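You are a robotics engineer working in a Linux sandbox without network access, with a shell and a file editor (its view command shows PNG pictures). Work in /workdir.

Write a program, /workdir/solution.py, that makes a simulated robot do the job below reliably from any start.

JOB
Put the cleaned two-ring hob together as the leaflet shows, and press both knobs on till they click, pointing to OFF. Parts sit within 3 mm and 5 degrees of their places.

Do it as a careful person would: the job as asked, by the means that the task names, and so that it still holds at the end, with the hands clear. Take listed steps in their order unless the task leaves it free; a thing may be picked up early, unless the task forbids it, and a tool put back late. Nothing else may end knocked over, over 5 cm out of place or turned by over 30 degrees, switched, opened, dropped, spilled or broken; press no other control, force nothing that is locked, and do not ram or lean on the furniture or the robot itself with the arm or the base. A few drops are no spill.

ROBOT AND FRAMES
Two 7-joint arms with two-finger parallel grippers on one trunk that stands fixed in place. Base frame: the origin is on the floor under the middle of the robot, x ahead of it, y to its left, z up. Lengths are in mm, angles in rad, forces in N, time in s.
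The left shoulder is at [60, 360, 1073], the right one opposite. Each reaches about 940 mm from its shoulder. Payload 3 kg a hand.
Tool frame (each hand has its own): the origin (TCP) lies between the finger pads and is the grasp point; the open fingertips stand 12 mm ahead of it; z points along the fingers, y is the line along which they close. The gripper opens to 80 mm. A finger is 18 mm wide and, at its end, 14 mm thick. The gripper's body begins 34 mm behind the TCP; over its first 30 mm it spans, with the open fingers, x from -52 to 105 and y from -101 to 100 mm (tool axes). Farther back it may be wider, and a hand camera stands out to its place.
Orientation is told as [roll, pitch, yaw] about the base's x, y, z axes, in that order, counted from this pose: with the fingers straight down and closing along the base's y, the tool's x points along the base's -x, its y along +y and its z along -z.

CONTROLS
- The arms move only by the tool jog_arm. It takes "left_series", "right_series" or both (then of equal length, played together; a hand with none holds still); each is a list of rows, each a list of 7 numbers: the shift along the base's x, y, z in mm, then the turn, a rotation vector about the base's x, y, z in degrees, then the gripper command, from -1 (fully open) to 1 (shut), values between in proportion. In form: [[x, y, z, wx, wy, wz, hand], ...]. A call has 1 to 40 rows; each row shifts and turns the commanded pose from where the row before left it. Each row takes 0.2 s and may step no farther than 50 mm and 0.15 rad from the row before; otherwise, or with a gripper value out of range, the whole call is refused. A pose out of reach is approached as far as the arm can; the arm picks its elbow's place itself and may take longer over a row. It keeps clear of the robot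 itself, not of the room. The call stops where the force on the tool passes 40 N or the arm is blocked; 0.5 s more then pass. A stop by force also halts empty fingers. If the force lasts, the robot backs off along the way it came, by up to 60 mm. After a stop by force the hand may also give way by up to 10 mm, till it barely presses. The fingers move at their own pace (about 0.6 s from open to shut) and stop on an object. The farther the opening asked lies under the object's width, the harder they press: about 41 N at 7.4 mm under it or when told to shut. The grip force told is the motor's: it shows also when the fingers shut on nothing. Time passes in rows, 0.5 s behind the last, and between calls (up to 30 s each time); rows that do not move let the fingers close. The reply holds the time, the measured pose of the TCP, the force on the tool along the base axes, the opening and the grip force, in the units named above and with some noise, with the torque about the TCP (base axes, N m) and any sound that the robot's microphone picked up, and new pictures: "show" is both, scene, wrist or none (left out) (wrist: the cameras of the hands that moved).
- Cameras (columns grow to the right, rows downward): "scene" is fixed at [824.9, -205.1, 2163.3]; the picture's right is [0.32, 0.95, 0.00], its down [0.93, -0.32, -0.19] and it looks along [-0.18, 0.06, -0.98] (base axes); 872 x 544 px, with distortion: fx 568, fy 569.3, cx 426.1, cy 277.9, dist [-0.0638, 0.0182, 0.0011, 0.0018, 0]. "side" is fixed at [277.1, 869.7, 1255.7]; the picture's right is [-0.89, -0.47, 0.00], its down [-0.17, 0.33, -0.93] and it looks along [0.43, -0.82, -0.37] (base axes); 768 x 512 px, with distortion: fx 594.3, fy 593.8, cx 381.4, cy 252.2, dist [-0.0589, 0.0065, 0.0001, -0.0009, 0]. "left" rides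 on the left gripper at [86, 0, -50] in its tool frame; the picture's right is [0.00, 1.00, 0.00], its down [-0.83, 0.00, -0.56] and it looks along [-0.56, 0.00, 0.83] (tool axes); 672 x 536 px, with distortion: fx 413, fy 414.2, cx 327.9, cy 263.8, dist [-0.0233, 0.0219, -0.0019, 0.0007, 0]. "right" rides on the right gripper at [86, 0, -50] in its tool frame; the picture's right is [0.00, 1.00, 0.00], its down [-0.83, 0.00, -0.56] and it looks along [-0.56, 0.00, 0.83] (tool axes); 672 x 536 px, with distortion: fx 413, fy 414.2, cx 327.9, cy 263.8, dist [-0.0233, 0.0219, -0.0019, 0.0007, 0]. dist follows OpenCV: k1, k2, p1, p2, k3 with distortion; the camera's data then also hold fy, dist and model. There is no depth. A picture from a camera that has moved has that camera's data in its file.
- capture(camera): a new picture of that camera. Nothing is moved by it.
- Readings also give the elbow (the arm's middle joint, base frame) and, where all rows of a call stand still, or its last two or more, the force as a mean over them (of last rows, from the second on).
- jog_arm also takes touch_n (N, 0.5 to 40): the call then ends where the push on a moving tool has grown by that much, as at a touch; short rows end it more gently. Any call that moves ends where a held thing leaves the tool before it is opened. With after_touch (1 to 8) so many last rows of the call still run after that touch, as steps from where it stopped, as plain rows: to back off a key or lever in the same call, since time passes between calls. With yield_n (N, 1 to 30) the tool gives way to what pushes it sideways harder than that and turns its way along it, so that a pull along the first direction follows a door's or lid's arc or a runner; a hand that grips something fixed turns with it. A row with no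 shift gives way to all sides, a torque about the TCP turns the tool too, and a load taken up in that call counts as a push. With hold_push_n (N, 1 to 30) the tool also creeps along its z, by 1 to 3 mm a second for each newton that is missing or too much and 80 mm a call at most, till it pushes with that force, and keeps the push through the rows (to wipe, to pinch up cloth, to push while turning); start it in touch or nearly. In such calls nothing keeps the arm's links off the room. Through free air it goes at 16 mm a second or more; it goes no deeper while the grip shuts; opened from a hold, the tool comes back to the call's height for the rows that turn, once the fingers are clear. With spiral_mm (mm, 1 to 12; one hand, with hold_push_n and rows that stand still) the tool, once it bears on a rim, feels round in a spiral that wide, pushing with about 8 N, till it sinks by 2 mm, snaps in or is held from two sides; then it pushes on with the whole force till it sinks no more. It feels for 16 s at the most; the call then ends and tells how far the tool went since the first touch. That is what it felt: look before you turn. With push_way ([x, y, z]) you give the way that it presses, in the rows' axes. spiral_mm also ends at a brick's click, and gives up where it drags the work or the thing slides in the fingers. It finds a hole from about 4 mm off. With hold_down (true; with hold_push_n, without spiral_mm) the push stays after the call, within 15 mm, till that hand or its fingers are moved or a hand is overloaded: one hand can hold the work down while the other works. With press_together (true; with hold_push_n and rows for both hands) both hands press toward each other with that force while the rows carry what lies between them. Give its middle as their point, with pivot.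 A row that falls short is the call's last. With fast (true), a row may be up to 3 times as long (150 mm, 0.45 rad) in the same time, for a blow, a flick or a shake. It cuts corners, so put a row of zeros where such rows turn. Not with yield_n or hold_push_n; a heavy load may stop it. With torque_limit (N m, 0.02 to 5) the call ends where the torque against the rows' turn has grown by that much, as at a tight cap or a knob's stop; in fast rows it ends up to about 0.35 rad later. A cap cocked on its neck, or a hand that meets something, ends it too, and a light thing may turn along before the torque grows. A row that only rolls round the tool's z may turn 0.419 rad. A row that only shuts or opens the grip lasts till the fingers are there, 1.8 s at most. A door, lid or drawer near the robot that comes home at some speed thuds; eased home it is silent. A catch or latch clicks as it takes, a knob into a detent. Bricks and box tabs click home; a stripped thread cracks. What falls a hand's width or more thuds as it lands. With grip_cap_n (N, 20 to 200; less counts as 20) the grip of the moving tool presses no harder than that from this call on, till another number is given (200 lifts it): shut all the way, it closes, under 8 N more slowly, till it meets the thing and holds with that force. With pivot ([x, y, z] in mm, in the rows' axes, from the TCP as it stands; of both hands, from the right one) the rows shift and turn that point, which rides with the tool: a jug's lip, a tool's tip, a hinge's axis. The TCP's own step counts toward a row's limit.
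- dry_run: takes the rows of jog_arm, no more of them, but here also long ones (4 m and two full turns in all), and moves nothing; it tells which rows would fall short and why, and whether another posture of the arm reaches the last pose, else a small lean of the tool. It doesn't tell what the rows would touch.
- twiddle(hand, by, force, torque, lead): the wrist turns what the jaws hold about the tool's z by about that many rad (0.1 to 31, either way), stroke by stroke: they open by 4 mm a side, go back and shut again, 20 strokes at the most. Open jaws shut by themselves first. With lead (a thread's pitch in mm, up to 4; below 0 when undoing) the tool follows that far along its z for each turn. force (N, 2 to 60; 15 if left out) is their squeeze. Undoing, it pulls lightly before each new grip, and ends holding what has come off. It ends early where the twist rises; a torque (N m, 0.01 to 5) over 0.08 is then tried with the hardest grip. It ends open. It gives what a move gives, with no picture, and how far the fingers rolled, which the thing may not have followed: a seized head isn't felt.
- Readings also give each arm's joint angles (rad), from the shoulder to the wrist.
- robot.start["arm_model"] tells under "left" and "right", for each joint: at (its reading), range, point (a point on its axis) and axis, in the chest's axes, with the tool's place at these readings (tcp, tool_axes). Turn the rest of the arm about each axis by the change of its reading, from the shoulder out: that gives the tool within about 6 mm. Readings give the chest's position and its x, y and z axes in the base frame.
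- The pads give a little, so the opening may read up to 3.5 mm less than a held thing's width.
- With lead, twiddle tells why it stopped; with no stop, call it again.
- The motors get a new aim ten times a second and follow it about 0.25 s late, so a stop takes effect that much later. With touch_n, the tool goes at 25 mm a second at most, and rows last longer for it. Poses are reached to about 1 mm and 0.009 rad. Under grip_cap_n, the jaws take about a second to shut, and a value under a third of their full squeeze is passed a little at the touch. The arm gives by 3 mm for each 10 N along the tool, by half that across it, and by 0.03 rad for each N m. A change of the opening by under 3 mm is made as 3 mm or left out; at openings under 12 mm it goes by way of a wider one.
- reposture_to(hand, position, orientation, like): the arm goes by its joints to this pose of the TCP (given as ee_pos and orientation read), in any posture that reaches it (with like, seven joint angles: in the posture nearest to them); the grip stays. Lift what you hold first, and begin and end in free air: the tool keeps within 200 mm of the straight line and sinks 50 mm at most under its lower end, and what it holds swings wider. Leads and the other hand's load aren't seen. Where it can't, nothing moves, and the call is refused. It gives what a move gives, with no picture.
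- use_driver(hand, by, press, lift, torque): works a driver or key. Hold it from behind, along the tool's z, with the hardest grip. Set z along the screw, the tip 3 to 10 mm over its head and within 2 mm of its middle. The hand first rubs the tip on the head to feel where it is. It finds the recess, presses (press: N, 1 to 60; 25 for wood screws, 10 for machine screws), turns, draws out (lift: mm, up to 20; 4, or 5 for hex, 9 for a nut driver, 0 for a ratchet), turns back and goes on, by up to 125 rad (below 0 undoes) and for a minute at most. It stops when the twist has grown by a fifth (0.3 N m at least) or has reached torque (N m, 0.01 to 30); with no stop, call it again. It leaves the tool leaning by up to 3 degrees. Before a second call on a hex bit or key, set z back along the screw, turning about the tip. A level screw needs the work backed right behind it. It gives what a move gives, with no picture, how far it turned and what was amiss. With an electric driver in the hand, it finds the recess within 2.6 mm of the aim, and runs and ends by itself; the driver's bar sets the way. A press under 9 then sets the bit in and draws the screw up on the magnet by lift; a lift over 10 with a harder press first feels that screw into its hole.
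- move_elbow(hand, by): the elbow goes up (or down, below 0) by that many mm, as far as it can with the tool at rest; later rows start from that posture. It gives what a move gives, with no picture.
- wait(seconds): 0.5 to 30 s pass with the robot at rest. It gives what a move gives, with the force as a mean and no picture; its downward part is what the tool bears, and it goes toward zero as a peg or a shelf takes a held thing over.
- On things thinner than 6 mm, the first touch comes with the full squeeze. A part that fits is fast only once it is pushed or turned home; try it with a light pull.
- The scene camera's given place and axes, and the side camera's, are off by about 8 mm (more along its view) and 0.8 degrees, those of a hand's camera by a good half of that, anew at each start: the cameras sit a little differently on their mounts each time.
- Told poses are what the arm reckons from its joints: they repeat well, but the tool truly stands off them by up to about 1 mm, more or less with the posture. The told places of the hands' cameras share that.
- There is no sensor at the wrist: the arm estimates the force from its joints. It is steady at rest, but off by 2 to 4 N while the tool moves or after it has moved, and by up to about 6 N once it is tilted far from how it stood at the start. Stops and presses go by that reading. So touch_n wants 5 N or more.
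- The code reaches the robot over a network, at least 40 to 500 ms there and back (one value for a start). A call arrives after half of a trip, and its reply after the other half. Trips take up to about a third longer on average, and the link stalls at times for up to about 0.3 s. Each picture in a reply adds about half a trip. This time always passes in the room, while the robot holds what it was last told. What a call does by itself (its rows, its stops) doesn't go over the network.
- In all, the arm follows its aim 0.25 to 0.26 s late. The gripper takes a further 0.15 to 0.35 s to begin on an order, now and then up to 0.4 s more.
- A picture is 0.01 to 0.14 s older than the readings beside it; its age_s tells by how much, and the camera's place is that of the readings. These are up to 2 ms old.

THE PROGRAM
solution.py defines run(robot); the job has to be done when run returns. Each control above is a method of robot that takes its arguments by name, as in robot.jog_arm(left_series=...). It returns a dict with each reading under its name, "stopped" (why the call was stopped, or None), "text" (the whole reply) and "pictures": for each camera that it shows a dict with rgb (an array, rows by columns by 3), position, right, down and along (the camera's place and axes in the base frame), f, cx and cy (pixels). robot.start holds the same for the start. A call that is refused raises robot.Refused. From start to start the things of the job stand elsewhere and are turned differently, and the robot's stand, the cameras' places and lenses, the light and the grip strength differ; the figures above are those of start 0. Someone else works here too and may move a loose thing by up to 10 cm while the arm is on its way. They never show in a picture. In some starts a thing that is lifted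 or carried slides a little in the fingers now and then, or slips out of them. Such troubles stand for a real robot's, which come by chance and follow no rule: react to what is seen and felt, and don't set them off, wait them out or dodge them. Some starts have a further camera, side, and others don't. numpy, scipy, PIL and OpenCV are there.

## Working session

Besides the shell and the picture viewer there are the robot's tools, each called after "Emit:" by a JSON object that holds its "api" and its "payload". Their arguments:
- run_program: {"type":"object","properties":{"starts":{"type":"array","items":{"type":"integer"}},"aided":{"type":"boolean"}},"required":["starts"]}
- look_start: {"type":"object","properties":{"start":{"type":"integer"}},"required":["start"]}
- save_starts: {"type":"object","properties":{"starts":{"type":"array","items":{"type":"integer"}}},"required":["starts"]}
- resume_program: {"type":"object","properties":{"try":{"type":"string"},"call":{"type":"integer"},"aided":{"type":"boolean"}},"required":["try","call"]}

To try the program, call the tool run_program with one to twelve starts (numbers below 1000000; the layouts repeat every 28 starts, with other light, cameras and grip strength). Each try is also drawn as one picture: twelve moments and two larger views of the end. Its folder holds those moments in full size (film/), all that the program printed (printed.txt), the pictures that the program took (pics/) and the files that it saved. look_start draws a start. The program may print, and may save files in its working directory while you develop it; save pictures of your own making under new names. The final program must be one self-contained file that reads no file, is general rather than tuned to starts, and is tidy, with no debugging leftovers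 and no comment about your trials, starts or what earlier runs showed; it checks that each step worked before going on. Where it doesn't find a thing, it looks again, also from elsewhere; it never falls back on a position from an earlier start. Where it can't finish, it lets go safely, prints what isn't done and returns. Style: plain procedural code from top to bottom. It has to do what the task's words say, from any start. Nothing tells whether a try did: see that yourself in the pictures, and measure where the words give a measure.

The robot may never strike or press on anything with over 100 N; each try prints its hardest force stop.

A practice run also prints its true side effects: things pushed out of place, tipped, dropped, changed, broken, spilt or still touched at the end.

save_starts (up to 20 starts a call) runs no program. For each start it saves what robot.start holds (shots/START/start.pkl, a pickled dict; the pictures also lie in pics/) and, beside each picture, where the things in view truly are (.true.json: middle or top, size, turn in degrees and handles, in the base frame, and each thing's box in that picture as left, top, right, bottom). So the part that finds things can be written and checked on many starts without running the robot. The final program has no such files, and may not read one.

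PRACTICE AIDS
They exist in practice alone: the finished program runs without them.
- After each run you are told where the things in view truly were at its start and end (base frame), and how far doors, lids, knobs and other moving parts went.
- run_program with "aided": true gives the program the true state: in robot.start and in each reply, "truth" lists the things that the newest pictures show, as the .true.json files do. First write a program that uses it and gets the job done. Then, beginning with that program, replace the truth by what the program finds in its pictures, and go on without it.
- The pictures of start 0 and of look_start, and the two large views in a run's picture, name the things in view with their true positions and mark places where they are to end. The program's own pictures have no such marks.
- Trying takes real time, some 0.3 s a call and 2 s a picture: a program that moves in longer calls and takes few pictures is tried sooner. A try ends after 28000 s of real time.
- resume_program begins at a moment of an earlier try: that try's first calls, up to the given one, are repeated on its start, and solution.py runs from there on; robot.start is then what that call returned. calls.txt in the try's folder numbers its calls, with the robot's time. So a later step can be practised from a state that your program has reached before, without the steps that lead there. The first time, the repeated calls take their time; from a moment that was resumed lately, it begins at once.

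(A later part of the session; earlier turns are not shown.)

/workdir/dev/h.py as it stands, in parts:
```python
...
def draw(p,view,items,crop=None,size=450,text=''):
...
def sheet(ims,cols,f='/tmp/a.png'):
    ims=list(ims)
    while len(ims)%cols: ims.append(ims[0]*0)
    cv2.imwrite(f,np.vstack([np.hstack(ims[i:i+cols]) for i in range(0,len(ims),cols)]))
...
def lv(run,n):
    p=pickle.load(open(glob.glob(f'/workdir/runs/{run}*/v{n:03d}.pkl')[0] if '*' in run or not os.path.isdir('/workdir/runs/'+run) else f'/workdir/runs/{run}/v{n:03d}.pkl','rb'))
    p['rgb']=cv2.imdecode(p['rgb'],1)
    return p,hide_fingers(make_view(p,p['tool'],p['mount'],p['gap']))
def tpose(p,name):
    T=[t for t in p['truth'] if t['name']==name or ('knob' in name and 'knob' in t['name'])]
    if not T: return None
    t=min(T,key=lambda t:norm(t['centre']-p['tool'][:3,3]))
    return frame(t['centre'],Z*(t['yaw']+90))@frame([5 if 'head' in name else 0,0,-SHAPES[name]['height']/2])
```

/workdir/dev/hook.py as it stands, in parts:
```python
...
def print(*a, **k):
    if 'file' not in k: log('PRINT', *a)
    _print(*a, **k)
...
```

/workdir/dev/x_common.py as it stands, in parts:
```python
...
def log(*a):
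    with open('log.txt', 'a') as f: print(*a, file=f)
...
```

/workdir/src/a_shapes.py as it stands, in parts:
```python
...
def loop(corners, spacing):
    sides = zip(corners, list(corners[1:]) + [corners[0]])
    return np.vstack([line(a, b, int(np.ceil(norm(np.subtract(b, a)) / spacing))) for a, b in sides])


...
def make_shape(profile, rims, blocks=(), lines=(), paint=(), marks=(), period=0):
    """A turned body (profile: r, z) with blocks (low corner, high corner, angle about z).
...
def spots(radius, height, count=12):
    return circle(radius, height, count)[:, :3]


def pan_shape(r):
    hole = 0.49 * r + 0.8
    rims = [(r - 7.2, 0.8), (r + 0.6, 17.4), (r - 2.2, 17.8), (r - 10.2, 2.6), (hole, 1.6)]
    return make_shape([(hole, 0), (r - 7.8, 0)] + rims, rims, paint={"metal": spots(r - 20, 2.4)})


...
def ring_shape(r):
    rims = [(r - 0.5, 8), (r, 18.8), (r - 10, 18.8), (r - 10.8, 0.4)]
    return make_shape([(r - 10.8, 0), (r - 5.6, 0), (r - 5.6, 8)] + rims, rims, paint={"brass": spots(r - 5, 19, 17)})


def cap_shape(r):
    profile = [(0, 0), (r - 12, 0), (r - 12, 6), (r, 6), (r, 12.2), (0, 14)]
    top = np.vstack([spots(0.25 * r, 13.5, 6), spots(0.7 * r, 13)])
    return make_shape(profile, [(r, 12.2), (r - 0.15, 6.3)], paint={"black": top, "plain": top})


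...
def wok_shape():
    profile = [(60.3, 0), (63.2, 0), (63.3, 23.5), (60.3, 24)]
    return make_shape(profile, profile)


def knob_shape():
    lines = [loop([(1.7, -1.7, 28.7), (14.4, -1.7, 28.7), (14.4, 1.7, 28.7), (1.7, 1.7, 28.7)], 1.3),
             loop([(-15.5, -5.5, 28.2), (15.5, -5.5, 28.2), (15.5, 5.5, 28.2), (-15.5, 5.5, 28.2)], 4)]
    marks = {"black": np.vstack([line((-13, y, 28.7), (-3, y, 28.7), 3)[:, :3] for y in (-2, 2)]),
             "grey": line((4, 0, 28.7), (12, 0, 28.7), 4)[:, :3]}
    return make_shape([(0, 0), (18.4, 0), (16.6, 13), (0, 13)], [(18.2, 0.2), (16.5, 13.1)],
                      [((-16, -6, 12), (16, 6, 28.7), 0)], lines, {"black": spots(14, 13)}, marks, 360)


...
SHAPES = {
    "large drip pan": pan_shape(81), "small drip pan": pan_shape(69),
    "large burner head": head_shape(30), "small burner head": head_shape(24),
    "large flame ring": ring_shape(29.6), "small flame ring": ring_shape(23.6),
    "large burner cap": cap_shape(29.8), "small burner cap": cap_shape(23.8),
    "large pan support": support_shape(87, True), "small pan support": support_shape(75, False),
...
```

```bash
cd /workdir && cat src/e_act.py
```

```text
# ---------------------------------------------------------------- moving

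class Trouble(Exception):
    """A move or a check did not go as planned."""


class Lost(Trouble):
    """A part is not where it was thought to be."""


def hand_pose(job, hand):
    turn = Rotation.from_euler("xyz", job.reply[f"{hand}_orientation"]).as_rotvec()
    return frame(job.reply[f"{hand}_ee_pos"], np.degrees(turn))


def raised(pose, by):
    return frame(by * Z) @ pose


def jog(job, hand, poses, gap=None, **options):
    """Send the hand through poses; returns whether it got through. A gap of 0 shuts the fingers."""
    if gap is not None:
        job.gaps[hand] = gap
    rows, last = [], job.aims[hand]
    for pose in poses:
        shift, turn = (pose - last)[:3, 3], turn_of(pose @ inv(last))
        pieces = int(max(norm(shift) / 45, norm(turn) / 8)) + 1
        rows += [[*map(float, np.r_[shift, turn] / pieces), 1 - job.gaps[hand] / 40]] * pieces
        last = pose
    for first in range(0, len(rows), 40):
        job.reply = job.robot.jog_arm(**{f"{hand}_series": rows[first:first + 40]}, **options)
        job.sounds += [text for text in job.reply["text"].splitlines() if text.startswith("heard")]
        if job.reply["stopped"]:
            break
    now = hand_pose(job, hand)
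    miss, twist = (now - last)[:3, 3], turn_of(now @ inv(last))
    arrived = not job.reply["stopped"] and norm(miss) < 4 and norm(twist) < 3
    job.aims[hand] = now.copy()
    if arrived and "hold_push_n" not in options:
        job.aims[hand][:3, 3] -= 0.7 * miss
        job.aims[hand][:3, :3] = frame(turn=-0.7 * twist)[:3, :3] @ now[:3, :3]
    return arrived


def move(job, hand, target, step=30, gap=None, **options):
    return jog(job, hand, list(between(hand, job.aims[hand], target, step)[1:]) + [target], gap, **options)


def set_fingers(job, hand, gap):
    jog(job, hand, [job.aims[hand]] * 3, gap)


def travel(job, hand, target, gap=None):
    """Go to target over everything in between; the other hand makes way first."""
    for other in SIDE:
        if other != hand and other not in job.parked:
            park(job, other)
    job.parked.discard(hand)
    go_over(job, hand, target, gap)


def go_over(job, hand, target, gap):
    route = plan_route(job, hand, target, max(job.gaps[hand], gap or 0, job.reply[f"{hand}_finger_gap"]))
    across = [route[0]]
    for pose, following in zip(route[1:], route[2:]):
        if norm((following - across[-1])[:3, 3]) > 40 or norm(turn_of(following @ inv(across[-1]))) > 7.9:
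            across.append(pose)
    rise = list(between(hand, job.aims[hand], route[0], 25)[1:])
    if norm((route[0] - job.aims[hand])[:3, 3]) > 5 and gap not in (None, job.gaps[hand]):
        jog(job, hand, rise)
        rise = []
    sink = list(between(hand, route[-1], target, 25))
    if not jog(job, hand, rise + across + [route[-1]] + sink + [target], gap):
        if job.reply["stopped"] or not move(job, hand, target):
            raise Trouble(f"the {hand} hand did not get where it was to go ({job.reply['stopped']})")


def park(job, hand):
    job.parked.add(hand)
    go_over(job, hand, frame((500, 420 * SIDE[hand], 1090)), None if job.held and job.held[0] == hand else 80)


def mend_postures(job):
    """Bring an arm whose shoulder has wound round back to an easy posture."""
    for hand in SIDE:
        joints = job.reply[f"{hand}_joint angles"]
        if max(abs(joints[0]), abs(joints[2])) > 1.3:
            park(job, hand)
            job.reply = job.robot.reposture_to(hand=hand, position=job.reply[f"{hand}_ee_pos"], orientation=[0, 0, 0],
                                               like=[0, 0, 0, 2, 0, 1.2, 0])
            job.aims[hand] = hand_pose(job, hand)


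# ---------------------------------------------------------------- looking

def snapshot(job, hand):
    picture = job.robot.capture(camera=hand)["pictures"][hand]
    return make_view(picture, hand_pose(job, hand), job.mounts[hand], job.reply[f"{hand}_finger_gap"])


def photograph(job, hand):
    return hide_fingers(snapshot(job, hand))


def look_at(job, hand, spot, distance, yaw=None, pitch=0, gap=80):
    """Bring the hand's camera to look at a spot from this distance, as near to that yaw and pitch as it can."""
    yaw = yaw_of(job.aims[hand]) if yaw is None else yaw
    yaws, pitches, farther = grid(np.arange(-180, 180, 10), (0, -10, -20, -30), (-30, 0, 30, 60)).T
    poses = turned(Z, yaw + yaws) @ turned(Y, pitch + pitches)
    camera = poses @ job.mounts[hand]
    poses[:, :3, 3] = spot - camera[:, :3, 3] - (distance + farther)[:, None] * camera[:, :3, 2]
    cost = pose_cost(hand, raised(poses, -15), gap, height_maps(job))
    _, y, z = place_points(inv(job.hobs[hand]), place_points(poses, 275 * Z[None])[:, 0]).T
    cost += 100 * ((stretch(hand, poses) > 710) | ((y < SHELF[0] + 70) & (z > SHELF[1] - 25)))
    cost += 0.03 * abs(yaws) + 0.05 * abs(pitches) + 0.05 * abs(farther)
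    if cost.min() > 100:
        raise Trouble(f"the {hand} hand cannot look there")
    travel(job, hand, poses[cost.argmin()], gap)


def told_mount(job, hand):
    picture = job.robot.capture(camera=hand)["pictures"][hand]
    axes = Rotation.from_matrix(np.array([picture["right"], picture["down"], picture["along"]]).T)
    return inv(hand_pose(job, hand)) @ frame(picture["position"], np.degrees(axes.as_rotvec()))


def locate_hob(job):
    """Find the hob from above with the right hand; returns the view that shows it."""
    move(job, "left", frame((480, 430, 1150)), 40, 80)
    job.parked.add("left")
    for x, y, pitch in ((520, -120, 8), (520, -300, 8), (520, 60, 8), (600, -120, 8), (450, -120, 0)):
        move(job, "right", frame((x, y, 1180), pitch * Y), 40, 80)
        job.mounts["right"] = find_mount(snapshot(job, "right"), job.mounts["right"])
        view = photograph(job, "right")
        score, hob = find_hob(view)
        if score > 0.55:
            job.hobs = {hand: hob for hand in SIDE}
            return
    raise Trouble("the hob was not found")


def calibrate_hand(job, hand):
    """Find how this hand's camera really sits, and where this hand sees the hob."""
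    side = SIDE[hand]
    own, other = FIXTURES[:2][::side]
    for attempt in range(3):
        views, finger_views, first = [], [], job.mounts[hand]
        for fixture, yaw, gap in ((own, 0, 80), (own, 70, 40), (FIXTURES[2 + (side < 0)], -70, 20), (other, -25, 60)):
            shape, place = fixture
            spot = (job.hobs[hand] @ place)[:3, 3] + 6 * Z
            far = stretch(hand, frame(spot + (0, 0, 75))) > 725
            look_at(job, hand, spot, 260 if far else 145, side * yaw + 10 * attempt, gap=gap)
            view = snapshot(job, hand)
            if not views:
                job.mounts[hand] = find_mount(view, first)
                view["eye"] = inv(view["tool"] @ job.mounts[hand])
            finger_views.append(view)
            views.append(hide_fingers(dict(view, clear=view["clear"].copy())))
            _, seen = fit(views[-1], shape, job.hobs[hand] @ place, (3, 3, 1 if len(views) > 2 else 3, 0.01, 0.01, 0.01))
            if len(views) == 1:
                job.hobs[hand] = seen @ inv(place)
            if len(views) == 3:
                pivot = (job.hobs[hand] @ own[1])[:3, 3]
                was, now = (job.hobs[hand] @ place)[:3, 3] - pivot, seen[:3, 3] - pivot
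                angle = np.degrees(np.arctan2(np.cross(was, now)[2], was @ now))
                job.hobs[hand] = frame(pivot, angle * Z) @ frame(-pivot) @ job.hobs[hand]
            if len(views) > 1:
                job.mounts[hand], job.hobs[hand] = calibrate(views, finger_views, job.mounts[hand], job.hobs[hand])
        for view in views + finger_views:
            view["eye"] = inv(view["tool"] @ job.mounts[hand])
        scores = [max(quality(view, shape, job.hobs[hand] @ place) for shape, place in FIXTURES) for view in views]
        if min(scores) > 0.55 and np.mean([quality(v, finger_shape(v["gap"]), v["tool"]) for v in finger_views]) > 0.6:
            return
        job.mounts[hand] = first
    raise Trouble(f"the {hand} camera could not be calibrated")


def sort_out(job, matches):
    """Share the matches (name, quality, pose) out among the parts, one part to a spot."""
    names, spots_ = sorted({name for name, _, _ in matches}), []
    table, poses = np.zeros((len(names), len(matches))), {}
    taken = [job.poses[name] for name in job.seated] + [job.hobs["right"] @ place for _, place in FIXTURES]
    for name, score, pose in sorted(matches, key=lambda match: -match[1]):
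        middle, radius = (pose @ frame(10 * Z))[:3, 3], SHAPES[name]["radius"]
        if score < 0.55 or (score < 0.75 and any(norm((pose - other)[:2, 3]) < 25 for other in taken)):
            continue
        same = [i for i, (spot, size) in enumerate(spots_)
                if norm((spot - middle)[:2]) < 0.8 * min(size, radius) + 5 and 0.5 < size / radius < 2]
        if not same:
            spots_.append((middle, radius))
        cell = names.index(name), (same or [len(spots_) - 1])[0]
        if score - 0.5 > table[cell]:
            table[cell], poses[cell] = score - 0.5, pose
    return {names[cell[0]]: poses[cell] for cell in zip(*linear_sum_assignment(-table)) if cell in poses}


def survey(job, wanted, near=None):
    """Look over the counter until the wanted parts are found, first near a spot if one is given."""
    hob, matches, views = job.hobs["right"], [], []
    outlooks = [hob @ frame((x, y, COUNTER)) for x, y in (
        (-90, 390), (-90, 590), (-90, -390), (-90, -630), (-90, -800), (-60, -130), (-60, 130),
        (30, -700), (30, -480), (30, 480))]
    outlooks = [pose[:3, 3] for pose in outlooks]
    if near is not None:
        outlooks = [np.array([min(near[0], hob[0, 3]) - 30, near[1], floor_at(hob, near[None])[0]])] + sorted(
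            outlooks, key=lambda spot: norm((spot - near)[:2]))
    for count, spot in enumerate(outlooks, 1):
        hand = min(SIDE, key=lambda h: stretch(h, frame(spot)) + 60 * (h in job.parked))
        try:
            look_at(job, hand, spot, 320, 0 if count <= 4 else 25 * (-1) ** count, 12)
        except Trouble:
            continue
        views.append(photograph(job, hand))
        loose = [name for name in STEPS if name not in job.seated]
        for name in loose:
            twin = [match for match in matches if match[0] == "left knob"]
            if name == "right knob" and "left knob" in loose:
                matches += [(name, score, pose) for _, score, pose in twin]
            else:
                matches += [(name, *match) for match in search(views[-1], SHAPES[name], job.hobs[hand])]
        if near is None and count < 4:
            continue
        for name in set(wanted) - set(sort_out(job, matches)):
            for view in views[-4 if near is None and count == 4 else -1:]:
                matches += [(name, *match) for match in search(view, SHAPES[name], hob, (18, 34))]
        found = sort_out(job, matches)
        name_knobs(job, found)
        if set(wanted) <= set(found):
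            job.poses.update(found)
            return
    job.poses.update(found)
    raise Lost("not found: " + ", ".join(name for name in wanted if name not in found))


def name_knobs(job, found):
    """The knobs are alike: each keeps the name of the one last seen nearest to it, else that of its side."""
    names = [f"{side} knob" for side in SIDE if f"{side} knob" not in job.seated]
    knobs = [found.pop(name) for name in names if name in found]
    last = [job.poses.get(name, job.hobs["right"] @ STEPS[name]["seat"]) for name in names]
    table = np.array([[norm((knob - pose)[:2, 3]) for pose in last] for knob in knobs]).reshape(len(knobs), len(names))
    for knob, name in zip(*linear_sum_assignment(table)):
        found[names[name]] = knobs[knob]


def fit_lying(view, shape, guess, hob):
    """The quality and pose of a part that is thought to lie at guess."""
    tip = 150 / (shape["radius"] + 30)
    matches = [fit(view, shape, guess, (3, 3, 1.5, tip, tip, 6 if shape["period"] else 0.01))]
    if shape["period"] == 360:
        matches.append(fit_turned(view, shape, matches[0][1], (1.5, 1.5, 1.5, 3, 3, 6)))
    if max(score for score, _ in matches) < 0.6 and shape["radius"] < 40:
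        matches.append(fit_tipped(view, shape, guess, hob))
    return max(matches, key=lambda match: match[0] + 0.03 * (match is matches[0]))


def is_gripped(job, hand, grips):
    gap = job.reply[f"{hand}_finger_gap"]
    return max(0.6, grips["width"] - 5) < gap < grips["width"] + 5


def measure_hold(job, other_holds=()):
    """See how the part sits in the hand now."""
    hand, name, grips, hold = job.held
    view, shape = photograph(job, hand), SHAPES[name]
    tool, size, spin = view["tool"], 30 / (shape["radius"] + 30), 4 if name.endswith("head") else 1
    job.poses[name] = tool @ inv(hold)
    if view["gap"] < 0.6:
        job.held = None
        raise Lost(f"the {name} has slipped out of the hand")
    matches = [fit(view, shape, tool @ inv(guess), (2, 0.7, 2, 4 * size, 8 * size, spin), tool)
               for guess in (hold, *other_holds)]
    if max(score for score, _ in matches) < 0.62:
        for pitch in (0, -20, 20):
            score, pose = fit(view, shape, tool @ turned(Y, pitch) @ inv(hold), (5, 2, 5, 6, 8, 2 * spin), tool)
            matches.append((score - 0.03, pose))
    score, pose = max(matches, key=lambda match: match[0])
    if score > 0.4:
        job.poses[name] = pose
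        job.held = hand, name, grips, inv(pose) @ tool


# ---------------------------------------------------------------- the job

def pick_up(job, name):
    """Hover over a part until it lies where it is expected, then grip and lift it."""
    shape, seen_from = SHAPES[name], None
    for attempt in range(6):
        plan = plan_pick(job, name)
        if plan is None:
            raise Trouble(f"no way to grip the {name}")
        hand, pick, grips, hold = plan
        hover = raised(pick, 35)
        if (seen_from == hand and norm((hover - job.aims[hand])[:3, 3]) < 8
                and norm(turn_of(hover @ inv(job.aims[hand]))) < 12):
            break
        travel(job, hand, hover, grips["opening"])
        score, pose = fit_lying(photograph(job, hand), shape, job.poses[name], job.hobs[hand])
        seen_from = hand if score > max(0.38, 0.54 - 0.06 * attempt) else None
        if seen_from:
            job.poses[name] = pose
        else:
            survey(job, [name], job.poses[name][:3, 3])
    else:
        raise Trouble(f"the {name} was not seen well enough to grip it")
    move(job, hand, raised(pick, 28), gap=grips["opening"])
    move(job, hand, pick, 3, touch_n=8)
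    if norm((hand_pose(job, hand) - pick)[:3, 3]) > 3.5:
        job.failed_picks.append(pick)
        raise Trouble(f"the fingers met something above the {name}")
    set_fingers(job, hand, 0)
    if not is_gripped(job, hand, grips):
        job.failed_picks.append(pick)
        set_fingers(job, hand, grips["opening"])
        raise Trouble(f"the fingers did not close on the {name}")
    job.held = hand, name, grips, hold
    as_it_lay = inv(job.poses[name]) @ hand_pose(job, hand)
    move(job, hand, raised(pick, 40), 10)
    measure_hold(job, [as_it_lay])


def lower_into(job, hand, name, target, way_in):
    """Lower the held part until it bears; returns how far it still is above target."""
    move(job, hand, raised(target, way_in + 4))
    move(job, hand, raised(target, -2.5), 2, touch_n=6)
    if (hand_pose(job, hand) - target)[2, 3] > 2.5:
        move(job, hand, raised(target, -2.5), 1.5, touch_n=8)
    return (hand_pose(job, hand) - target)[2, 3]


def press_knob(job, hand, above):
    """Press the knob on until it clicks, feeling for the spindle if it is not on it yet."""
    for force in (24, 30):
        if not clicked(job):
            search_for_it = {"spiral_mm": 4} if above > 4 else {}
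            before = hand_pose(job, hand)[2, 3]
            jog(job, hand, [job.aims[hand]] * 15, hold_push_n=force, **search_for_it)
            above -= before - hand_pose(job, hand)[2, 3]
    return clicked(job)


def clicked(job):
    return any("snap" in sound or "click" in sound for sound in job.sounds)


def put_down(job, to_seat):
    """Carry the held part to its seat, or to a spot from which it can be seated, and let go of it there."""
    for _ in range(4):
        goal, seating = plan_put(job, to_seat)
        hand, name, grips, hold = job.held
        if goal is None:
            raise Trouble(f"no way to set the {name} down")
        way_in = STEPS[name]["way in"] if seating else 4
        hover = raised(goal @ hold, way_in + 10)
        if norm((hover - job.aims[hand])[:3, 3]) < 4 and norm(turn_of(hover @ inv(job.aims[hand]))) < 5:
            break
        travel(job, hand, hover)
        measure_hold(job)
    else:
        raise Trouble(f"the {name} does not keep still in the hand")
    job.sounds = []
    above = lower_into(job, hand, name, goal @ hold, way_in)
    if seating and name.endswith("knob"):
        if not press_knob(job, hand, above):
            raise Trouble(f"the {name} did not click")
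    elif seating and above > 3:
        jog(job, hand, [job.aims[hand]] * 10, hold_push_n=8, spiral_mm=3)
        if (hand_pose(job, hand) - goal @ hold)[2, 3] > 3:
            raise Trouble(f"the {name} does not go down into its place")
    job.poses[name] = hand_pose(job, hand) @ inv(hold)
    set_fingers(job, hand, release_gap(grips))
    job.held = None
    move(job, hand, job.aims[hand] @ frame(25 * Z), 8)


def check_seat(job, name):
    """Look whether a part sits in its place."""
    shape, spot = SHAPES[name], (job.poses[name] @ frame(SHAPES[name]["height"] / 2 * Z))[:3, 3]
    hand = min(SIDE, key=lambda hand: stretch(hand, frame(spot)) + 150 * (hand in job.parked))
    for turn in (0, 50, -100):
        look_at(job, hand, spot, 95 + 1.6 * shape["radius"], yaw_of(job.aims[hand]) + turn)
        score, pose = fit_lying(photograph(job, hand), shape, job.poses[name], job.hobs[hand])
        if score > 0.55:
            break
    else:
        raise Lost(f"the {name} is not seen in its place")
    job.poses[name] = pose
    off = inv(job.hobs[hand] @ STEPS[name]["seat"]) @ pose
    askew = abs(wrap(yaw_of(off), shape["period"])) if shape["period"] else 0
    rise = np.sin(np.radians(tilt_of(off))) * shape["radius"]
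    return norm(off[:2, 3]) < 2.6 and off[2, 3] < 2.8 and askew < 4 and rise < 2.6


def back_off(job):
    for hand in set(SIDE) - job.parked:
        if not job.held and job.reply[f"{hand}_finger_gap"] < 12:
            set_fingers(job, hand, 15)
        if job.aims[hand][2, 3] < job.hobs[hand][2, 3] + 120:
            move(job, hand, raised(job.aims[hand], 25), 10)


def install(job, name):
    """Get one part into its place, trying anew where something goes wrong."""
    lost, failures = False, 0
    for _ in range(10):
        try:
            mend_postures(job)
            if lost:
                survey(job, [name], job.poses[name][:3, 3])
                lost = False
            if job.held:
                measure_hold(job)
            else:
                at_seat = norm((job.poses[name] - job.hobs["right"] @ STEPS[name]["seat"])[:3, 3]) < 8
                if at_seat and check_seat(job, name):
                    job.seated.append(name)
                    return
                pick_up(job, name)
            put_down(job, to_seat=failures < 2)
            failures = 0
        except Trouble as trouble:
            print(f"{name}: {trouble}")
            back_off(job)
            lost, failures = isinstance(trouble, Lost), failures + 1 if job.held else 0
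    raise Trouble(f"the {name} could not be put in its place")


def run(robot):
    job = SimpleNamespace(robot=robot, reply=robot.start, gaps={hand: 80 for hand in SIDE}, parked=set(), hobs={},
                          poses={}, seated=[], held=None, failed_picks=[], sounds=[])
    job.aims = {hand: hand_pose(job, hand) for hand in SIDE}
    job.mounts = {hand: told_mount(job, hand) for hand in SIDE}
    try:
        locate_hob(job)
        for hand in ("right", "left"):
            calibrate_hand(job, hand)
        survey(job, list(STEPS))
        for name in STEPS:
            install(job, name)
    except (Trouble, robot.Refused) as trouble:
        print(f"Stopped: {trouble}")
    try:
        if job.held:
            put_down(job, to_seat=False)
        for hand in set(SIDE) - job.parked if job.hobs else ():
            park(job, hand)
    except (Trouble, robot.Refused) as trouble:
        print(f"Could not clear the hands: {trouble}")
    left = [name for name in STEPS if name not in job.seated]
    print("Not done: " + ", ".join(left) if left else "The hob is put together.")
```

```bash
cd /workdir && cat dev/hook.py && cat dev/h.py && cat dev/mkd.sh && cat dev/rep.py && cat dev/geo2.py && ls runs runs/012* | head -80
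```

```text
# ================= dev hook
import pickle, time
np.set_printoptions(precision=1, suppress=True, linewidth=220)
DEV = {'n': 0, 'job': None, 'pic': None, 'truth': None, 'calls': 0}
def log(*a):
    with open('log.txt', 'a') as f: print(*a, file=f)
def ptxt(p):
    return '(%.1f,%.1f,%.1f y%.1f t%.1f)' % (*p[:3, 3], yaw_of(p), tilt_of(p))
def truth_txt(name, pose):
    T = [t for t in DEV['truth'] or [] if t['name'] == name or ('knob' in name and 'knob' in t['name'])]
    if not T: return ''
    c = (pose @ frame((-5 if 'head' in name else 0, 0, SHAPES[name]['height'] / 2)))[:3, 3]
    t = min(T, key=lambda t: norm(t['centre'] - c))
    return ' ERR %s dyaw %.0f ttilt %s' % (c - t['centre'], wrap(yaw_of(pose) - t['yaw'] - 90, SHAPES[name]['period']) if SHAPES[name]['period'] else 0, t['tilt'])
def save_overlay(view, items, text):
    p = view['pic']
    lens = np.array([[p["f"], 0, p["cx"]], [0, p["fy"], p["cy"]], [0, 0, 1]])
    im = cv2.undistort(p['rgb'], lens, np.array(p['dist']))[:, :, ::-1]; im = (255 * (im / 255.) ** .7).astype(np.uint8)
    for sh, pose in items:
        for u in project(view, place_points(view['eye'] @ pose, in_sight(sh,view['eye']@pose)[0][:, :3])):
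            if abs(u).max() < 2000: cv2.circle(im, (int(u[0] * 8), int(u[1] * 8)), 7, (0, 0, 255), -1, cv2.LINE_AA, 3)
    cv2.putText(im, text, (3, 530), 0, .6, (0, 255, 255), 2)
    cv2.imwrite('o%03d.jpg' % view['n'], im)
class Proxy:
    def __init__(self, robot):
        self.r = robot; self.start = robot.start; self.Refused = robot.Refused
    def capture(self, **k):
        d = self.r.capture(**k); DEV['calls'] += 1
        DEV['pic'] = d['pictures'][k['camera']]; DEV['truth'] = d.get('truth'); DEV['hand'] = k['camera']
        return d
    def jog_arm(self, **k):
        d = self.r.jog_arm(**k); DEV['calls'] += 1
        h = 'left' if 'left_series' in k else 'right'
        opts = {a: b for a, b in k.items() if 'series' not in a}
        extra = [l for l in d['text'].splitlines() if l.startswith('heard')]
        if d['stopped'] or opts or extra:
            log('      #%d' % DEV['calls'], h[0], opts, np.array(d[h + '_ee_pos']), 'F', d[h + '_wrist_force'], 'gap', d[h + '_finger_gap'], (d['stopped'] or '')[:110], extra)
        return d
    def __getattr__(self, name):
        f = getattr(self.r, name)
        def g(**k):
            DEV['calls'] += 1; d = f(**k); log('      #%d' % DEV['calls'], name, k, d['stopped']); return d
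        return g
def wrap_fn(name):
    def deco(f):
        orig = globals()[name]
        globals()[name] = lambda *a, **k: f(orig, *a, **k)
    return deco
@wrap_fn('snapshot')
def _(orig, job, hand):
    v = orig(job, hand); DEV['n'] += 1; DEV['job'] = job
    v['pic'] = DEV['pic']; v['n'] = DEV['n']; DEV['view'] = v
    p = dict(DEV['pic']); p['rgb'] = cv2.imencode('.png', p['rgb'])[1]
    p.update(tool=v['tool'], gap=v['gap'], mount=job.mounts[hand], hand=hand, truth=DEV['truth'], hobs=dict(job.hobs), poses=dict(job.poses),
             held=job.held and (job.held[0], job.held[1], job.held[3]), seated=list(job.seated), call=DEV['calls'])
    pickle.dump(p, open('v%03d.pkl' % v['n'], 'wb'))
    return v
@wrap_fn('calibrate_hand')
def _(orig, job, hand):
    n0 = DEV['n']; m0 = job.mounts[hand]
    orig(job, hand)
    d = inv(m0) @ job.mounts[hand]
    log('calibrated', hand, 'hob', ptxt(job.hobs[hand]), 'mount change', d[:3, 3], turn_of(d), 'pics', n0 + 1, DEV['n'])
@wrap_fn('survey')
def _(orig, job, wanted, near=None, *a, **k):
    n0 = DEV['n']; log('  survey', wanted if len(wanted) < 4 else len(wanted), near)
    before = dict(job.poses)
    try: orig(job, wanted, near, *a, **k)
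    finally:
        log('  survey pics', n0 + 1, DEV['n'])
        for n in job.poses:
            if n in wanted or n not in before or norm((before[n] - job.poses[n])[:3, 3]) > 8: log('     ', n, ptxt(job.poses[n]))
def name_of(shape): return [n for n in SHAPES if SHAPES[n] is shape][0]
@wrap_fn('fit_lying')
def _(orig, view, shape, guess, *a, **k):
    s, p = orig(view, shape, guess, *a, **k)
    log('   look v%d q%.2f' % (view['n'], s), ptxt(p), 'moved', (p - guess)[:3, 3], truth_txt(name_of(shape), p))
    save_overlay(view, [(shape, p)], 'v%d look %s %.2f' % (view['n'], name_of(shape), s))
    return s, p
@wrap_fn('measure_hold')
def _(orig, job, *a, **k):
    hand, name, grips, hold = job.held
    try: return orig(job, *a, **k)
    finally:
        v = DEV['view']; p = job.poses[name]; s = quality(v, SHAPES[name], p); d = inv(v['tool'] @ inv(hold)) @ p
        log('   hold v%d q%.2f gap %.1f' % (v['n'], s, v['gap']), ptxt(p), 'change', d[:3, 3], turn_of(d), truth_txt(name, p))
        save_overlay(v, [(SHAPES[name], p)], 'v%d hold %s %.2f' % (v['n'], name, s))
@wrap_fn('plan_pick')
def _(orig, job, name, *a, **k):
    r = orig(job, name, *a, **k)
    log('   pick plan', r and (r[0], ptxt(r[1]), r[2]['width'], r[2]['final'], 'reach %.0f' % stretch(r[0], r[1])))
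    return r
@wrap_fn('lower_into')
def _(orig, job, hand, name, target, *a, **k):
    r = orig(job, hand, name, target, *a, **k)
    log('   lowered to', ptxt(target), 'miss', (hand_pose(job, hand) - target)[:3, 3], 'reach %.0f' % stretch(hand, target))
    return r
@wrap_fn('check_seat')
def _(orig, job, name, *a, **k):
    r = orig(job, name, *a, **k)
    log('   seat', r, ptxt(inv(job.hobs[DEV['hand']] @ STEPS[name]['seat']) @ job.poses[name]))
    return r
@wrap_fn('install')
def _(orig, job, name, *a, **k):
    log('==', name, 'call', DEV['calls'], 't', job.reply['time'], 'cpu %.0f' % time.process_time())
    pickle.dump({k_: v for k_, v in vars(job).items() if k_ not in ('robot', 'reply')}, open('job%04d.pkl' % DEV['calls'], 'wb'))
    return orig(job, name, *a, **k)
@wrap_fn('jog')
def _(orig, job, hand, poses, *a, **k):
    r = orig(job, hand, poses, *a, **k)
    if not r and not k.get('touch_n') and not k.get('hold_push_n'):
        log('      SHORT #%d' % DEV['calls'], hand, 'goal', ptxt(poses[-1]), 'now', ptxt(hand_pose(job, hand)), 'q', job.reply[hand + '_joint angles'], 'elbow', job.reply[hand + '_elbow'],
            'reach %.0f' % max(stretch(hand, p) for p in poses), [l for l in job.reply['text'].splitlines() if not l.startswith(('left_', 'right_', 'time', 'chest', 'truth'))][:4])
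    return r
_print = print
def print(*a, **k):
    if 'file' not in k: log('PRINT', *a)
    _print(*a, **k)
@wrap_fn('run')
def _(orig, robot):
    orig(Proxy(robot))
    log('end call', DEV['calls'], 'cpu %.0f' % time.process_time())
import sys,pickle,glob,time,os
src=''.join(open(f).read() for f in sorted(glob.glob('/workdir/src/[a-y]_*.py')))
exec(compile(src,'src','exec'))
DOWN0=np.diag([-1.,1,-1,1])
def ld(f):
    p=pickle.load(open(f,'rb'))
    if p['rgb'].ndim<3: p['rgb']=cv2.imdecode(p['rgb'],1)
    if 'reading' in p:
        h=p['hand']; r=p['reading']; T=np.eye(4); T[:3,:3]=Rotation.from_euler('xyz',r[h+'_orientation']).as_matrix(); T[:3,3]=r[h+'_ee_pos']; p['tool']=T; p['gap']=r[h+'_finger_gap']
    elif 'tool' not in p:
        T=np.eye(4); T[:3,:3]=p['tcp'][1]@DOWN0[:3,:3]; T[:3,3]=p['tcp'][0]; p['tool']=T
    C=np.eye(4); u,s,vt=np.linalg.svd(np.array([p['right'],p['down'],p['along']]).T); C[:3,:3]=u@vt; C[:3,3]=p['position']; p['told']=C
    return p
M0=DOWN0@frame([86.2,0,-51.1],[-26.82,-26.82,87.1])
def draw(p,view,items,crop=None,size=450,text=''):
    lens=np.array([[p["f"],0,p["cx"]],[0,p["fy"],p["cy"]],[0,0,1]])
    im=cv2.undistort(p['rgb'],lens,np.array(p['dist']))[:,:,::-1]; im=(255*(im/255.)**.7).astype(np.uint8)
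    im[view['clear']==0]=im[view['clear']==0]*.6+[60,0,0]
    uv=[project(view,place_points(view['eye']@pose,in_sight(sh,view['eye']@pose)[0][:,:3])) for sh,pose in items]
    uv=np.vstack(uv+[np.zeros((0,2))]); uv=uv[(uv[:,0]>0)&(uv[:,0]<672)&(uv[:,1]>0)&(uv[:,1]<536)]
    if crop and len(uv): lo=uv.min(0);hi=uv.max(0);c=(lo+hi)/2;h=(hi-lo).max()/2+12; H=size
    else: c=np.array([336,268.]);h=336; H=int(size*536/672)
    s=size/2/h; M=np.array([[s,0,size/2-c[0]*s],[0,s,H/2-c[1]*s]])
    im=cv2.warpAffine(im,M,(size,H),flags=cv2.INTER_CUBIC)
    for u in uv@M[:,:2].T+M[:,2]: cv2.circle(im,(int(u[0]*8),int(u[1]*8)),8 if crop else 4,(0,0,255),-1,cv2.LINE_AA,3)
    cv2.putText(im,text,(3,12),0,.45,(0,255,255),1); return im
def sheet(ims,cols,f='/tmp/a.png'):
    ims=list(ims)
    while len(ims)%cols: ims.append(ims[0]*0)
    cv2.imwrite(f,np.vstack([np.hstack(ims[i:i+cols]) for i in range(0,len(ims),cols)]))
np.set_printoptions(precision=2,suppress=True,linewidth=200)
if os.path.exists('/workdir/dev/gv.pkl'): MOUNT={k:M0@frame(4*v[:3],.3*v[3:6]) for k,v in pickle.load(open('/workdir/dev/gv.pkl','rb')).items()}
def true_pose(t):
    n=t['name']; c=np.array(t['centre'],float); yaw=t['yaw']+90; T=frame([c[0],c[1],t['foot_top_z'][0]],Z*yaw)
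    return T@frame([5,0,0]) if 'head' in n else T
def key(t): return 'left knob' if 'knob' in t['name'] else t['name']
def lv(run,n):
    p=pickle.load(open(glob.glob(f'/workdir/runs/{run}*/v{n:03d}.pkl')[0] if '*' in run or not os.path.isdir('/workdir/runs/'+run) else f'/workdir/runs/{run}/v{n:03d}.pkl','rb'))
    p['rgb']=cv2.imdecode(p['rgb'],1)
    return p,hide_fingers(make_view(p,p['tool'],p['mount'],p['gap']))
def tpose(p,name):
    T=[t for t in p['truth'] if t['name']==name or ('knob' in name and 'knob' in t['name'])]
    if not T: return None
    t=min(T,key=lambda t:norm(t['centre']-p['tool'][:3,3]))
    return frame(t['centre'],Z*(t['yaw']+90))@frame([5 if 'head' in name else 0,0,-SHAPES[name]['height']/2])
#!/bin/sh
cd /workdir; cat src/[a-e]_*.py dev/hook.py "$@" > solution.py
import sys,glob,re,numpy as np,collections
np.set_printoptions(precision=1,suppress=True,linewidth=200)
st=collections.defaultdict(list)
for d in sys.argv[1:]:
  for f in sorted(glob.glob(f'/workdir/runs/{d}*/log.txt')):
    part=None
    for l in open(f):
        if l.startswith('=='): part=l[3:l.index(' call')]; part=part.replace('large ','').replace('small ','').replace('left ','').replace('right ','')
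        m=re.match(r'\s+(look|hold) v(\d+) q([\d.]+).*ERR \[(.*?)\] dyaw (\S+)',l)
        if m: st[part,m[1]].append([float(m[3])]+[float(x) for x in m[4].split()]+[float(m[5])])
        m=re.match(r'\s+seat (\w+) \((.*?) y(\S+) t(\S+)\)',l)
        if m: st[part,'seat'].append([m[1]=='True']+[float(x) for x in m[2].split(',')]+[float(m[4])])
for k,v in sorted(st.items()):
    v=np.array(v,float); print('%-18s %-5s n%3d q %.2f/%.2f'%(*k,len(v),np.percentile(v[:,0],10),np.median(v[:,0])),'med',np.median(v[:,1:],0),'p90abs',np.percentile(abs(v[:,1:]),90,axis=0),'max',abs(v[:,1:]).max(0))
# dev: fit shape parameters with pose priors from the truth
exec(open('/workdir/dev/h.py').read())
import re
def gather(runs,part,kinds=('look','hold')):
    out=[]
    for r in runs:
      for f in sorted(glob.glob(f'/workdir/runs/{r}*/log.txt')):
        run=f.split('/')[-2]; name=None; k=0
        for l in open(f):
            if l.startswith('=='): name=l[3:l.index(' call')]; k=0
            m=re.match(r'\s+(look|hold) v(\d+) q([\d.]+).*ERR \[(.*?)\] dyaw (\S+) ttilt (\d+)',l)
            if m and part in name and m[1] in kinds and int(m[6])<=0 and max(abs(float(x)) for x in m[4].split())<4 and abs(float(m[5]))<5:
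                k+=1
                if k<10: p,v=lv(run,int(m[2])); out.append((name,p,v,tpose(p,name),m[1]))
    return out
def shapefit(data,fn,x0,sig=1.,its=4,psig=.5):
    x=np.array(x0,float); sp=np.array([psig]*3+[.5,.5,.7]); V=[]
    for name,p,v,T,kind in data:
        s,P=fit(v,SHAPES[name],T,(1.5,1.5,1.5,1,1,1)); D=inv(T)@P; V.append(np.r_[D[:3,3],turn_of(D)]/sp)
    for it in range(its):
        H=np.eye(len(x))/sig**2; b=(x-x0)/sig**2; bl=[]; res=[]
        for (name,p,v,T,kind),u in zip(data,V):
            E=fn(name,x); f=lambda u:v['eye']@T@frame(u[:3]*sp[:3],u[3:]*sp[3:]); sa=f(u)
            m=unhidden(SHAPES[name],sa,fn(name,np.array(x0,float))[:,:3])&(v['clear'][pixel_index(v,place_points(sa,E[:,:3]))]>0)
            pts=E[m,:3]; px=project(v,place_points(sa,pts)); w=project(v,place_points(sa,pts+.1*E[m,3:]))-px; nr=w[:,::-1]*(1,-1)/(norm(w,axis=1,keepdims=True)+1e-9)
            o,wt=nearest_edges(v,px,nr,3); g=lambda s,q:((project(v,place_points(s,q))-px)*nr).sum(1)/.01
            A=np.stack([g(f(u+d),pts) for d in .01*np.eye(6)],1); B=np.stack([g(sa,fn(name,x+d)[m,:3]) for d in .01*np.eye(len(x))],1)
            W=.3*wt/(1+(o/.8)**2); M=-o; res.append(abs(o[wt>.3]))
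            Hi=inv((A.T*W)@A+np.eye(6)); ba=(A.T*W)@M+u; C=(A.T*W)@B
            H+=(B.T*W)@B-C.T@Hi@C; b+=(B.T*W)@M-C.T@Hi@ba; bl.append((Hi,ba,C))
        d=-np.linalg.solve(H,b); x+=d; V=[u-Hi@(ba+C@d) for u,(Hi,ba,C) in zip(V,bl)]
    print(len(data),'views, px',np.median(np.concatenate(res)).round(2),'\n',np.array(x0),'\n',x,'\n sd',np.sqrt(np.diag(inv(H))))
    for kind in ('look','hold'): 
        e=np.array([u*sp for u,d in zip(V,data) if d[4]==kind])
        if len(e): print(kind,e.mean(0),e.std(0))
    return x
def rims(R,x,n=48): return np.vstack([circle(R+x[2*i],x[2*i+1],n) for i in range(len(x)//2)])
def knob(name,x):
    a,b,w,z,l,bw,bz=x[4:]
    return np.vstack([rims(0,x[:4],28),line((a,-w,z),(b,-w,z),9),line((a,w,z),(b,w,z),9),line((a,-w,z),(a,w,z),3),line((b,-w,z),(b,w,z),3),
      line((-l,-bw,bz),(l,-bw,bz),8),line((-l,bw,bz),(l,bw,bz),8),line((l,-bw,bz),(l,bw,bz),3),line((-l,-bw,bz),(-l,bw,bz),3)])
if __name__=='__main__':
    R=sys.argv[2:]
    if 'knob' in sys.argv[1]: shapefit(gather(R,'knob'),knob,[18.2,.2,16.5,13.1,1.7,14.4,1.7,28.7,15.5,5.5,28.2])
    if 'ring' in sys.argv[1]: shapefit(gather(R,'flame'),lambda n,x:rims(29.6 if 'large' in n else 23.6,x),[-.5,8,0,18.8,-10,18.8,-10.8,.4])
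    if 'cap' in sys.argv[1]: shapefit(gather(R,'cap'),lambda n,x:rims(29.8 if 'large' in n else 23.8,x),[0,12.2,-.15,6.3])
    if 'wok' in sys.argv[1]: shapefit(gather(R,'wok'),lambda n,x:rims(0,x),[60.3,0,63.2,0,63.3,23.5,60.3,24])
    if 'pan' in sys.argv[1]: shapefit(gather(R,'drip'),lambda n,x:np.vstack([rims(81 if 'large' in n else 69,x[:8]),rims((81 if 'large' in n else 69)*.49,x[8:])]),[-7.2,.8,.6,17.4,-2.2,17.8,-10.2,2.6,.8,1.6])
runs:
003_start0
004_start0
005_start0
005_start1
005_start10
005_start2
006_start2
007_start10
007_start13
007_start14
007_start17
007_start19
007_start21
007_start22
007_start25
007_start3
007_start5
007_start7
007_start8
008_start2
009_start2
010_start8
011_start2
012_start13
012_start2
012_start22
012_start27
012_start5
012_start8
013_start2
014_start2

runs/012_start13:
calls.txt
film
film.png
job0034.pkl
job0051.pkl
job0068.pkl
job0084.pkl
job0116.pkl
job0133.pkl
job0150.pkl
job0167.pkl
job0184.pkl
job0201.pkl
job0218.pkl
job0234.pkl
job0256.pkl
log.txt
o015.jpg
o016.jpg
o017.jpg
o018.jpg
o019.jpg
o020.jpg
o021.jpg
o022.jpg
o023.jpg
o024.jpg
o025.jpg
o026.jpg
o027.jpg
o028.jpg
o029.jpg
o030.jpg
o031.jpg
o032.jpg
o033.jpg
o034.jpg
o035.jpg
o036.jpg
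o037.jpg
o038.jpg
o039.jpg
o040.jpg
o041.jpg
o042.jpg
o043.jpg
```

```bash
cd /workdir && export OMP_NUM_THREADS=1 && python - <<'E'
import re
s=open('src/a_shapes.py').read()
s=s.replace('''    hole = 0.49 * r + 0.8
    rims = [(r - 7.2, 0.8), (r + 0.6, 17.4), (r - 2.2, 17.8), (r - 10.2, 2.6), (hole, 1.6)]
    return make_shape([(hole, 0), (r - 7.8, 0)] + rims, rims, paint={"metal": spots(r - 20, 2.4)})''','''    hole = 0.49 * r + 0.6
    rims = [(r - 6.9, 0), (r + 0.8, 17.2), (r - 2.1, 17.4), (r - 10.2, 2.4), (hole, 1)]
    return make_shape([(hole, 0)] + rims, rims, paint={"metal": spots(r - 20, 2.4)})''')
s=s.replace('''    rims = [(r - 0.5, 8), (r, 18.8), (r - 10, 18.8), (r - 10.8, 0.4)]
    return make_shape([(r - 10.8, 0), (r - 5.6, 0), (r - 5.6, 8)] + rims, rims, paint={"brass": spots(r - 5, 19, 17)})''','''    rims = [(r + 0.2, 8.1), (r + 0.3, 18.4), (r - 9.65, 18.4), (r - 10.5, 0)]
    return make_shape([(r - 5.6, 0), (r - 5.6, 8.1)] + rims, rims, paint={"brass": spots(r - 5, 18.6, 17)})''')
s=s.replace('''(r, 6), (r, 12.2), (0, 14)]''','''(r, 6), (r, 11.8), (0, 14)]''').replace('''[(r, 12.2), (r - 0.15, 6.3)]''','''[(r + 0.1, 11.8), (r, 5.8)]''')
s=s.replace('''[(60.3, 0), (63.2, 0), (63.3, 23.5), (60.3, 24)]''','''[(60.2, 0), (63.2, 0), (63.2, 22.9), (60.1, 23.5)]''')
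s=s.replace('''    lines = [loop([(1.7, -1.7, 28.7), (14.4, -1.7, 28.7), (14.4, 1.7, 28.7), (1.7, 1.7, 28.7)], 1.3),
             loop([(-15.5, -5.5, 28.2), (15.5, -5.5, 28.2), (15.5, 5.5, 28.2), (-15.5, 5.5, 28.2)], 4)]''','''    lines = [loop([(1.7, -1.65, 28.7), (14.4, -1.65, 28.7), (14.4, 1.65, 28.7), (1.7, 1.65, 28.7)], 1.3),
             loop([(-15.3, -5.5, 27.5), (15.3, -5.5, 27.5), (15.3, 5.5, 27.5), (-15.3, 5.5, 27.5)], 4)]''')
s=s.replace('''    return make_shape([(0, 0), (18.4, 0), (16.6, 13), (0, 13)], [(18.2, 0.2), (16.5, 13.1)],
                      [((-16, -6, 12), (16, 6, 28.7), 0)], lines, {"black": spots(14, 13)}, marks, 360)''','''    rims = [(18.8, 0), (16.7, 12.4)]
    blocks = [((-15.6, -5.8, 12), (15.6, 5.8, 27.7), 0), ((1.7, -1.65, 27), (14.4, 1.65, 28.7), 0)]
    return make_shape([(0, 0)] + rims + [(0, 12.4)], rims, blocks, lines, {"black": spots(14, 12.6)}, marks, 360)''')
open('src/a_shapes.py','w').write(s)
E
cat > /tmp/k.py <<'E'
exec(open('/workdir/dev/h.py').read())
import re
ims=[]
for f in sorted(glob.glob('/workdir/runs/01[12]*/log.txt'))+sorted(glob.glob('/workdir/runs/007*/log.txt')):
    run=f.split('/')[-2]; name=None
    for l in open(f):
        if l.startswith('=='): name=l[3:l.index(' call')]
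        m=re.match(r'\s+(look|hold) v(\d+) q([\d.]+)',l)
        if m and 'knob' in name and run.startswith('012'):
            p,v=lv(run,int(m[2])); T=tpose(p,name)
            if T is None: continue
            ims.append(draw(p,v,[(SHAPES[name],T)],True,200,run[4:]+' v'+m[2]+' '+m[1][0]+m[3]))
print(len(ims)); sheet(ims[:48],8)
E
python /tmp/k.py
```

```text
38
```

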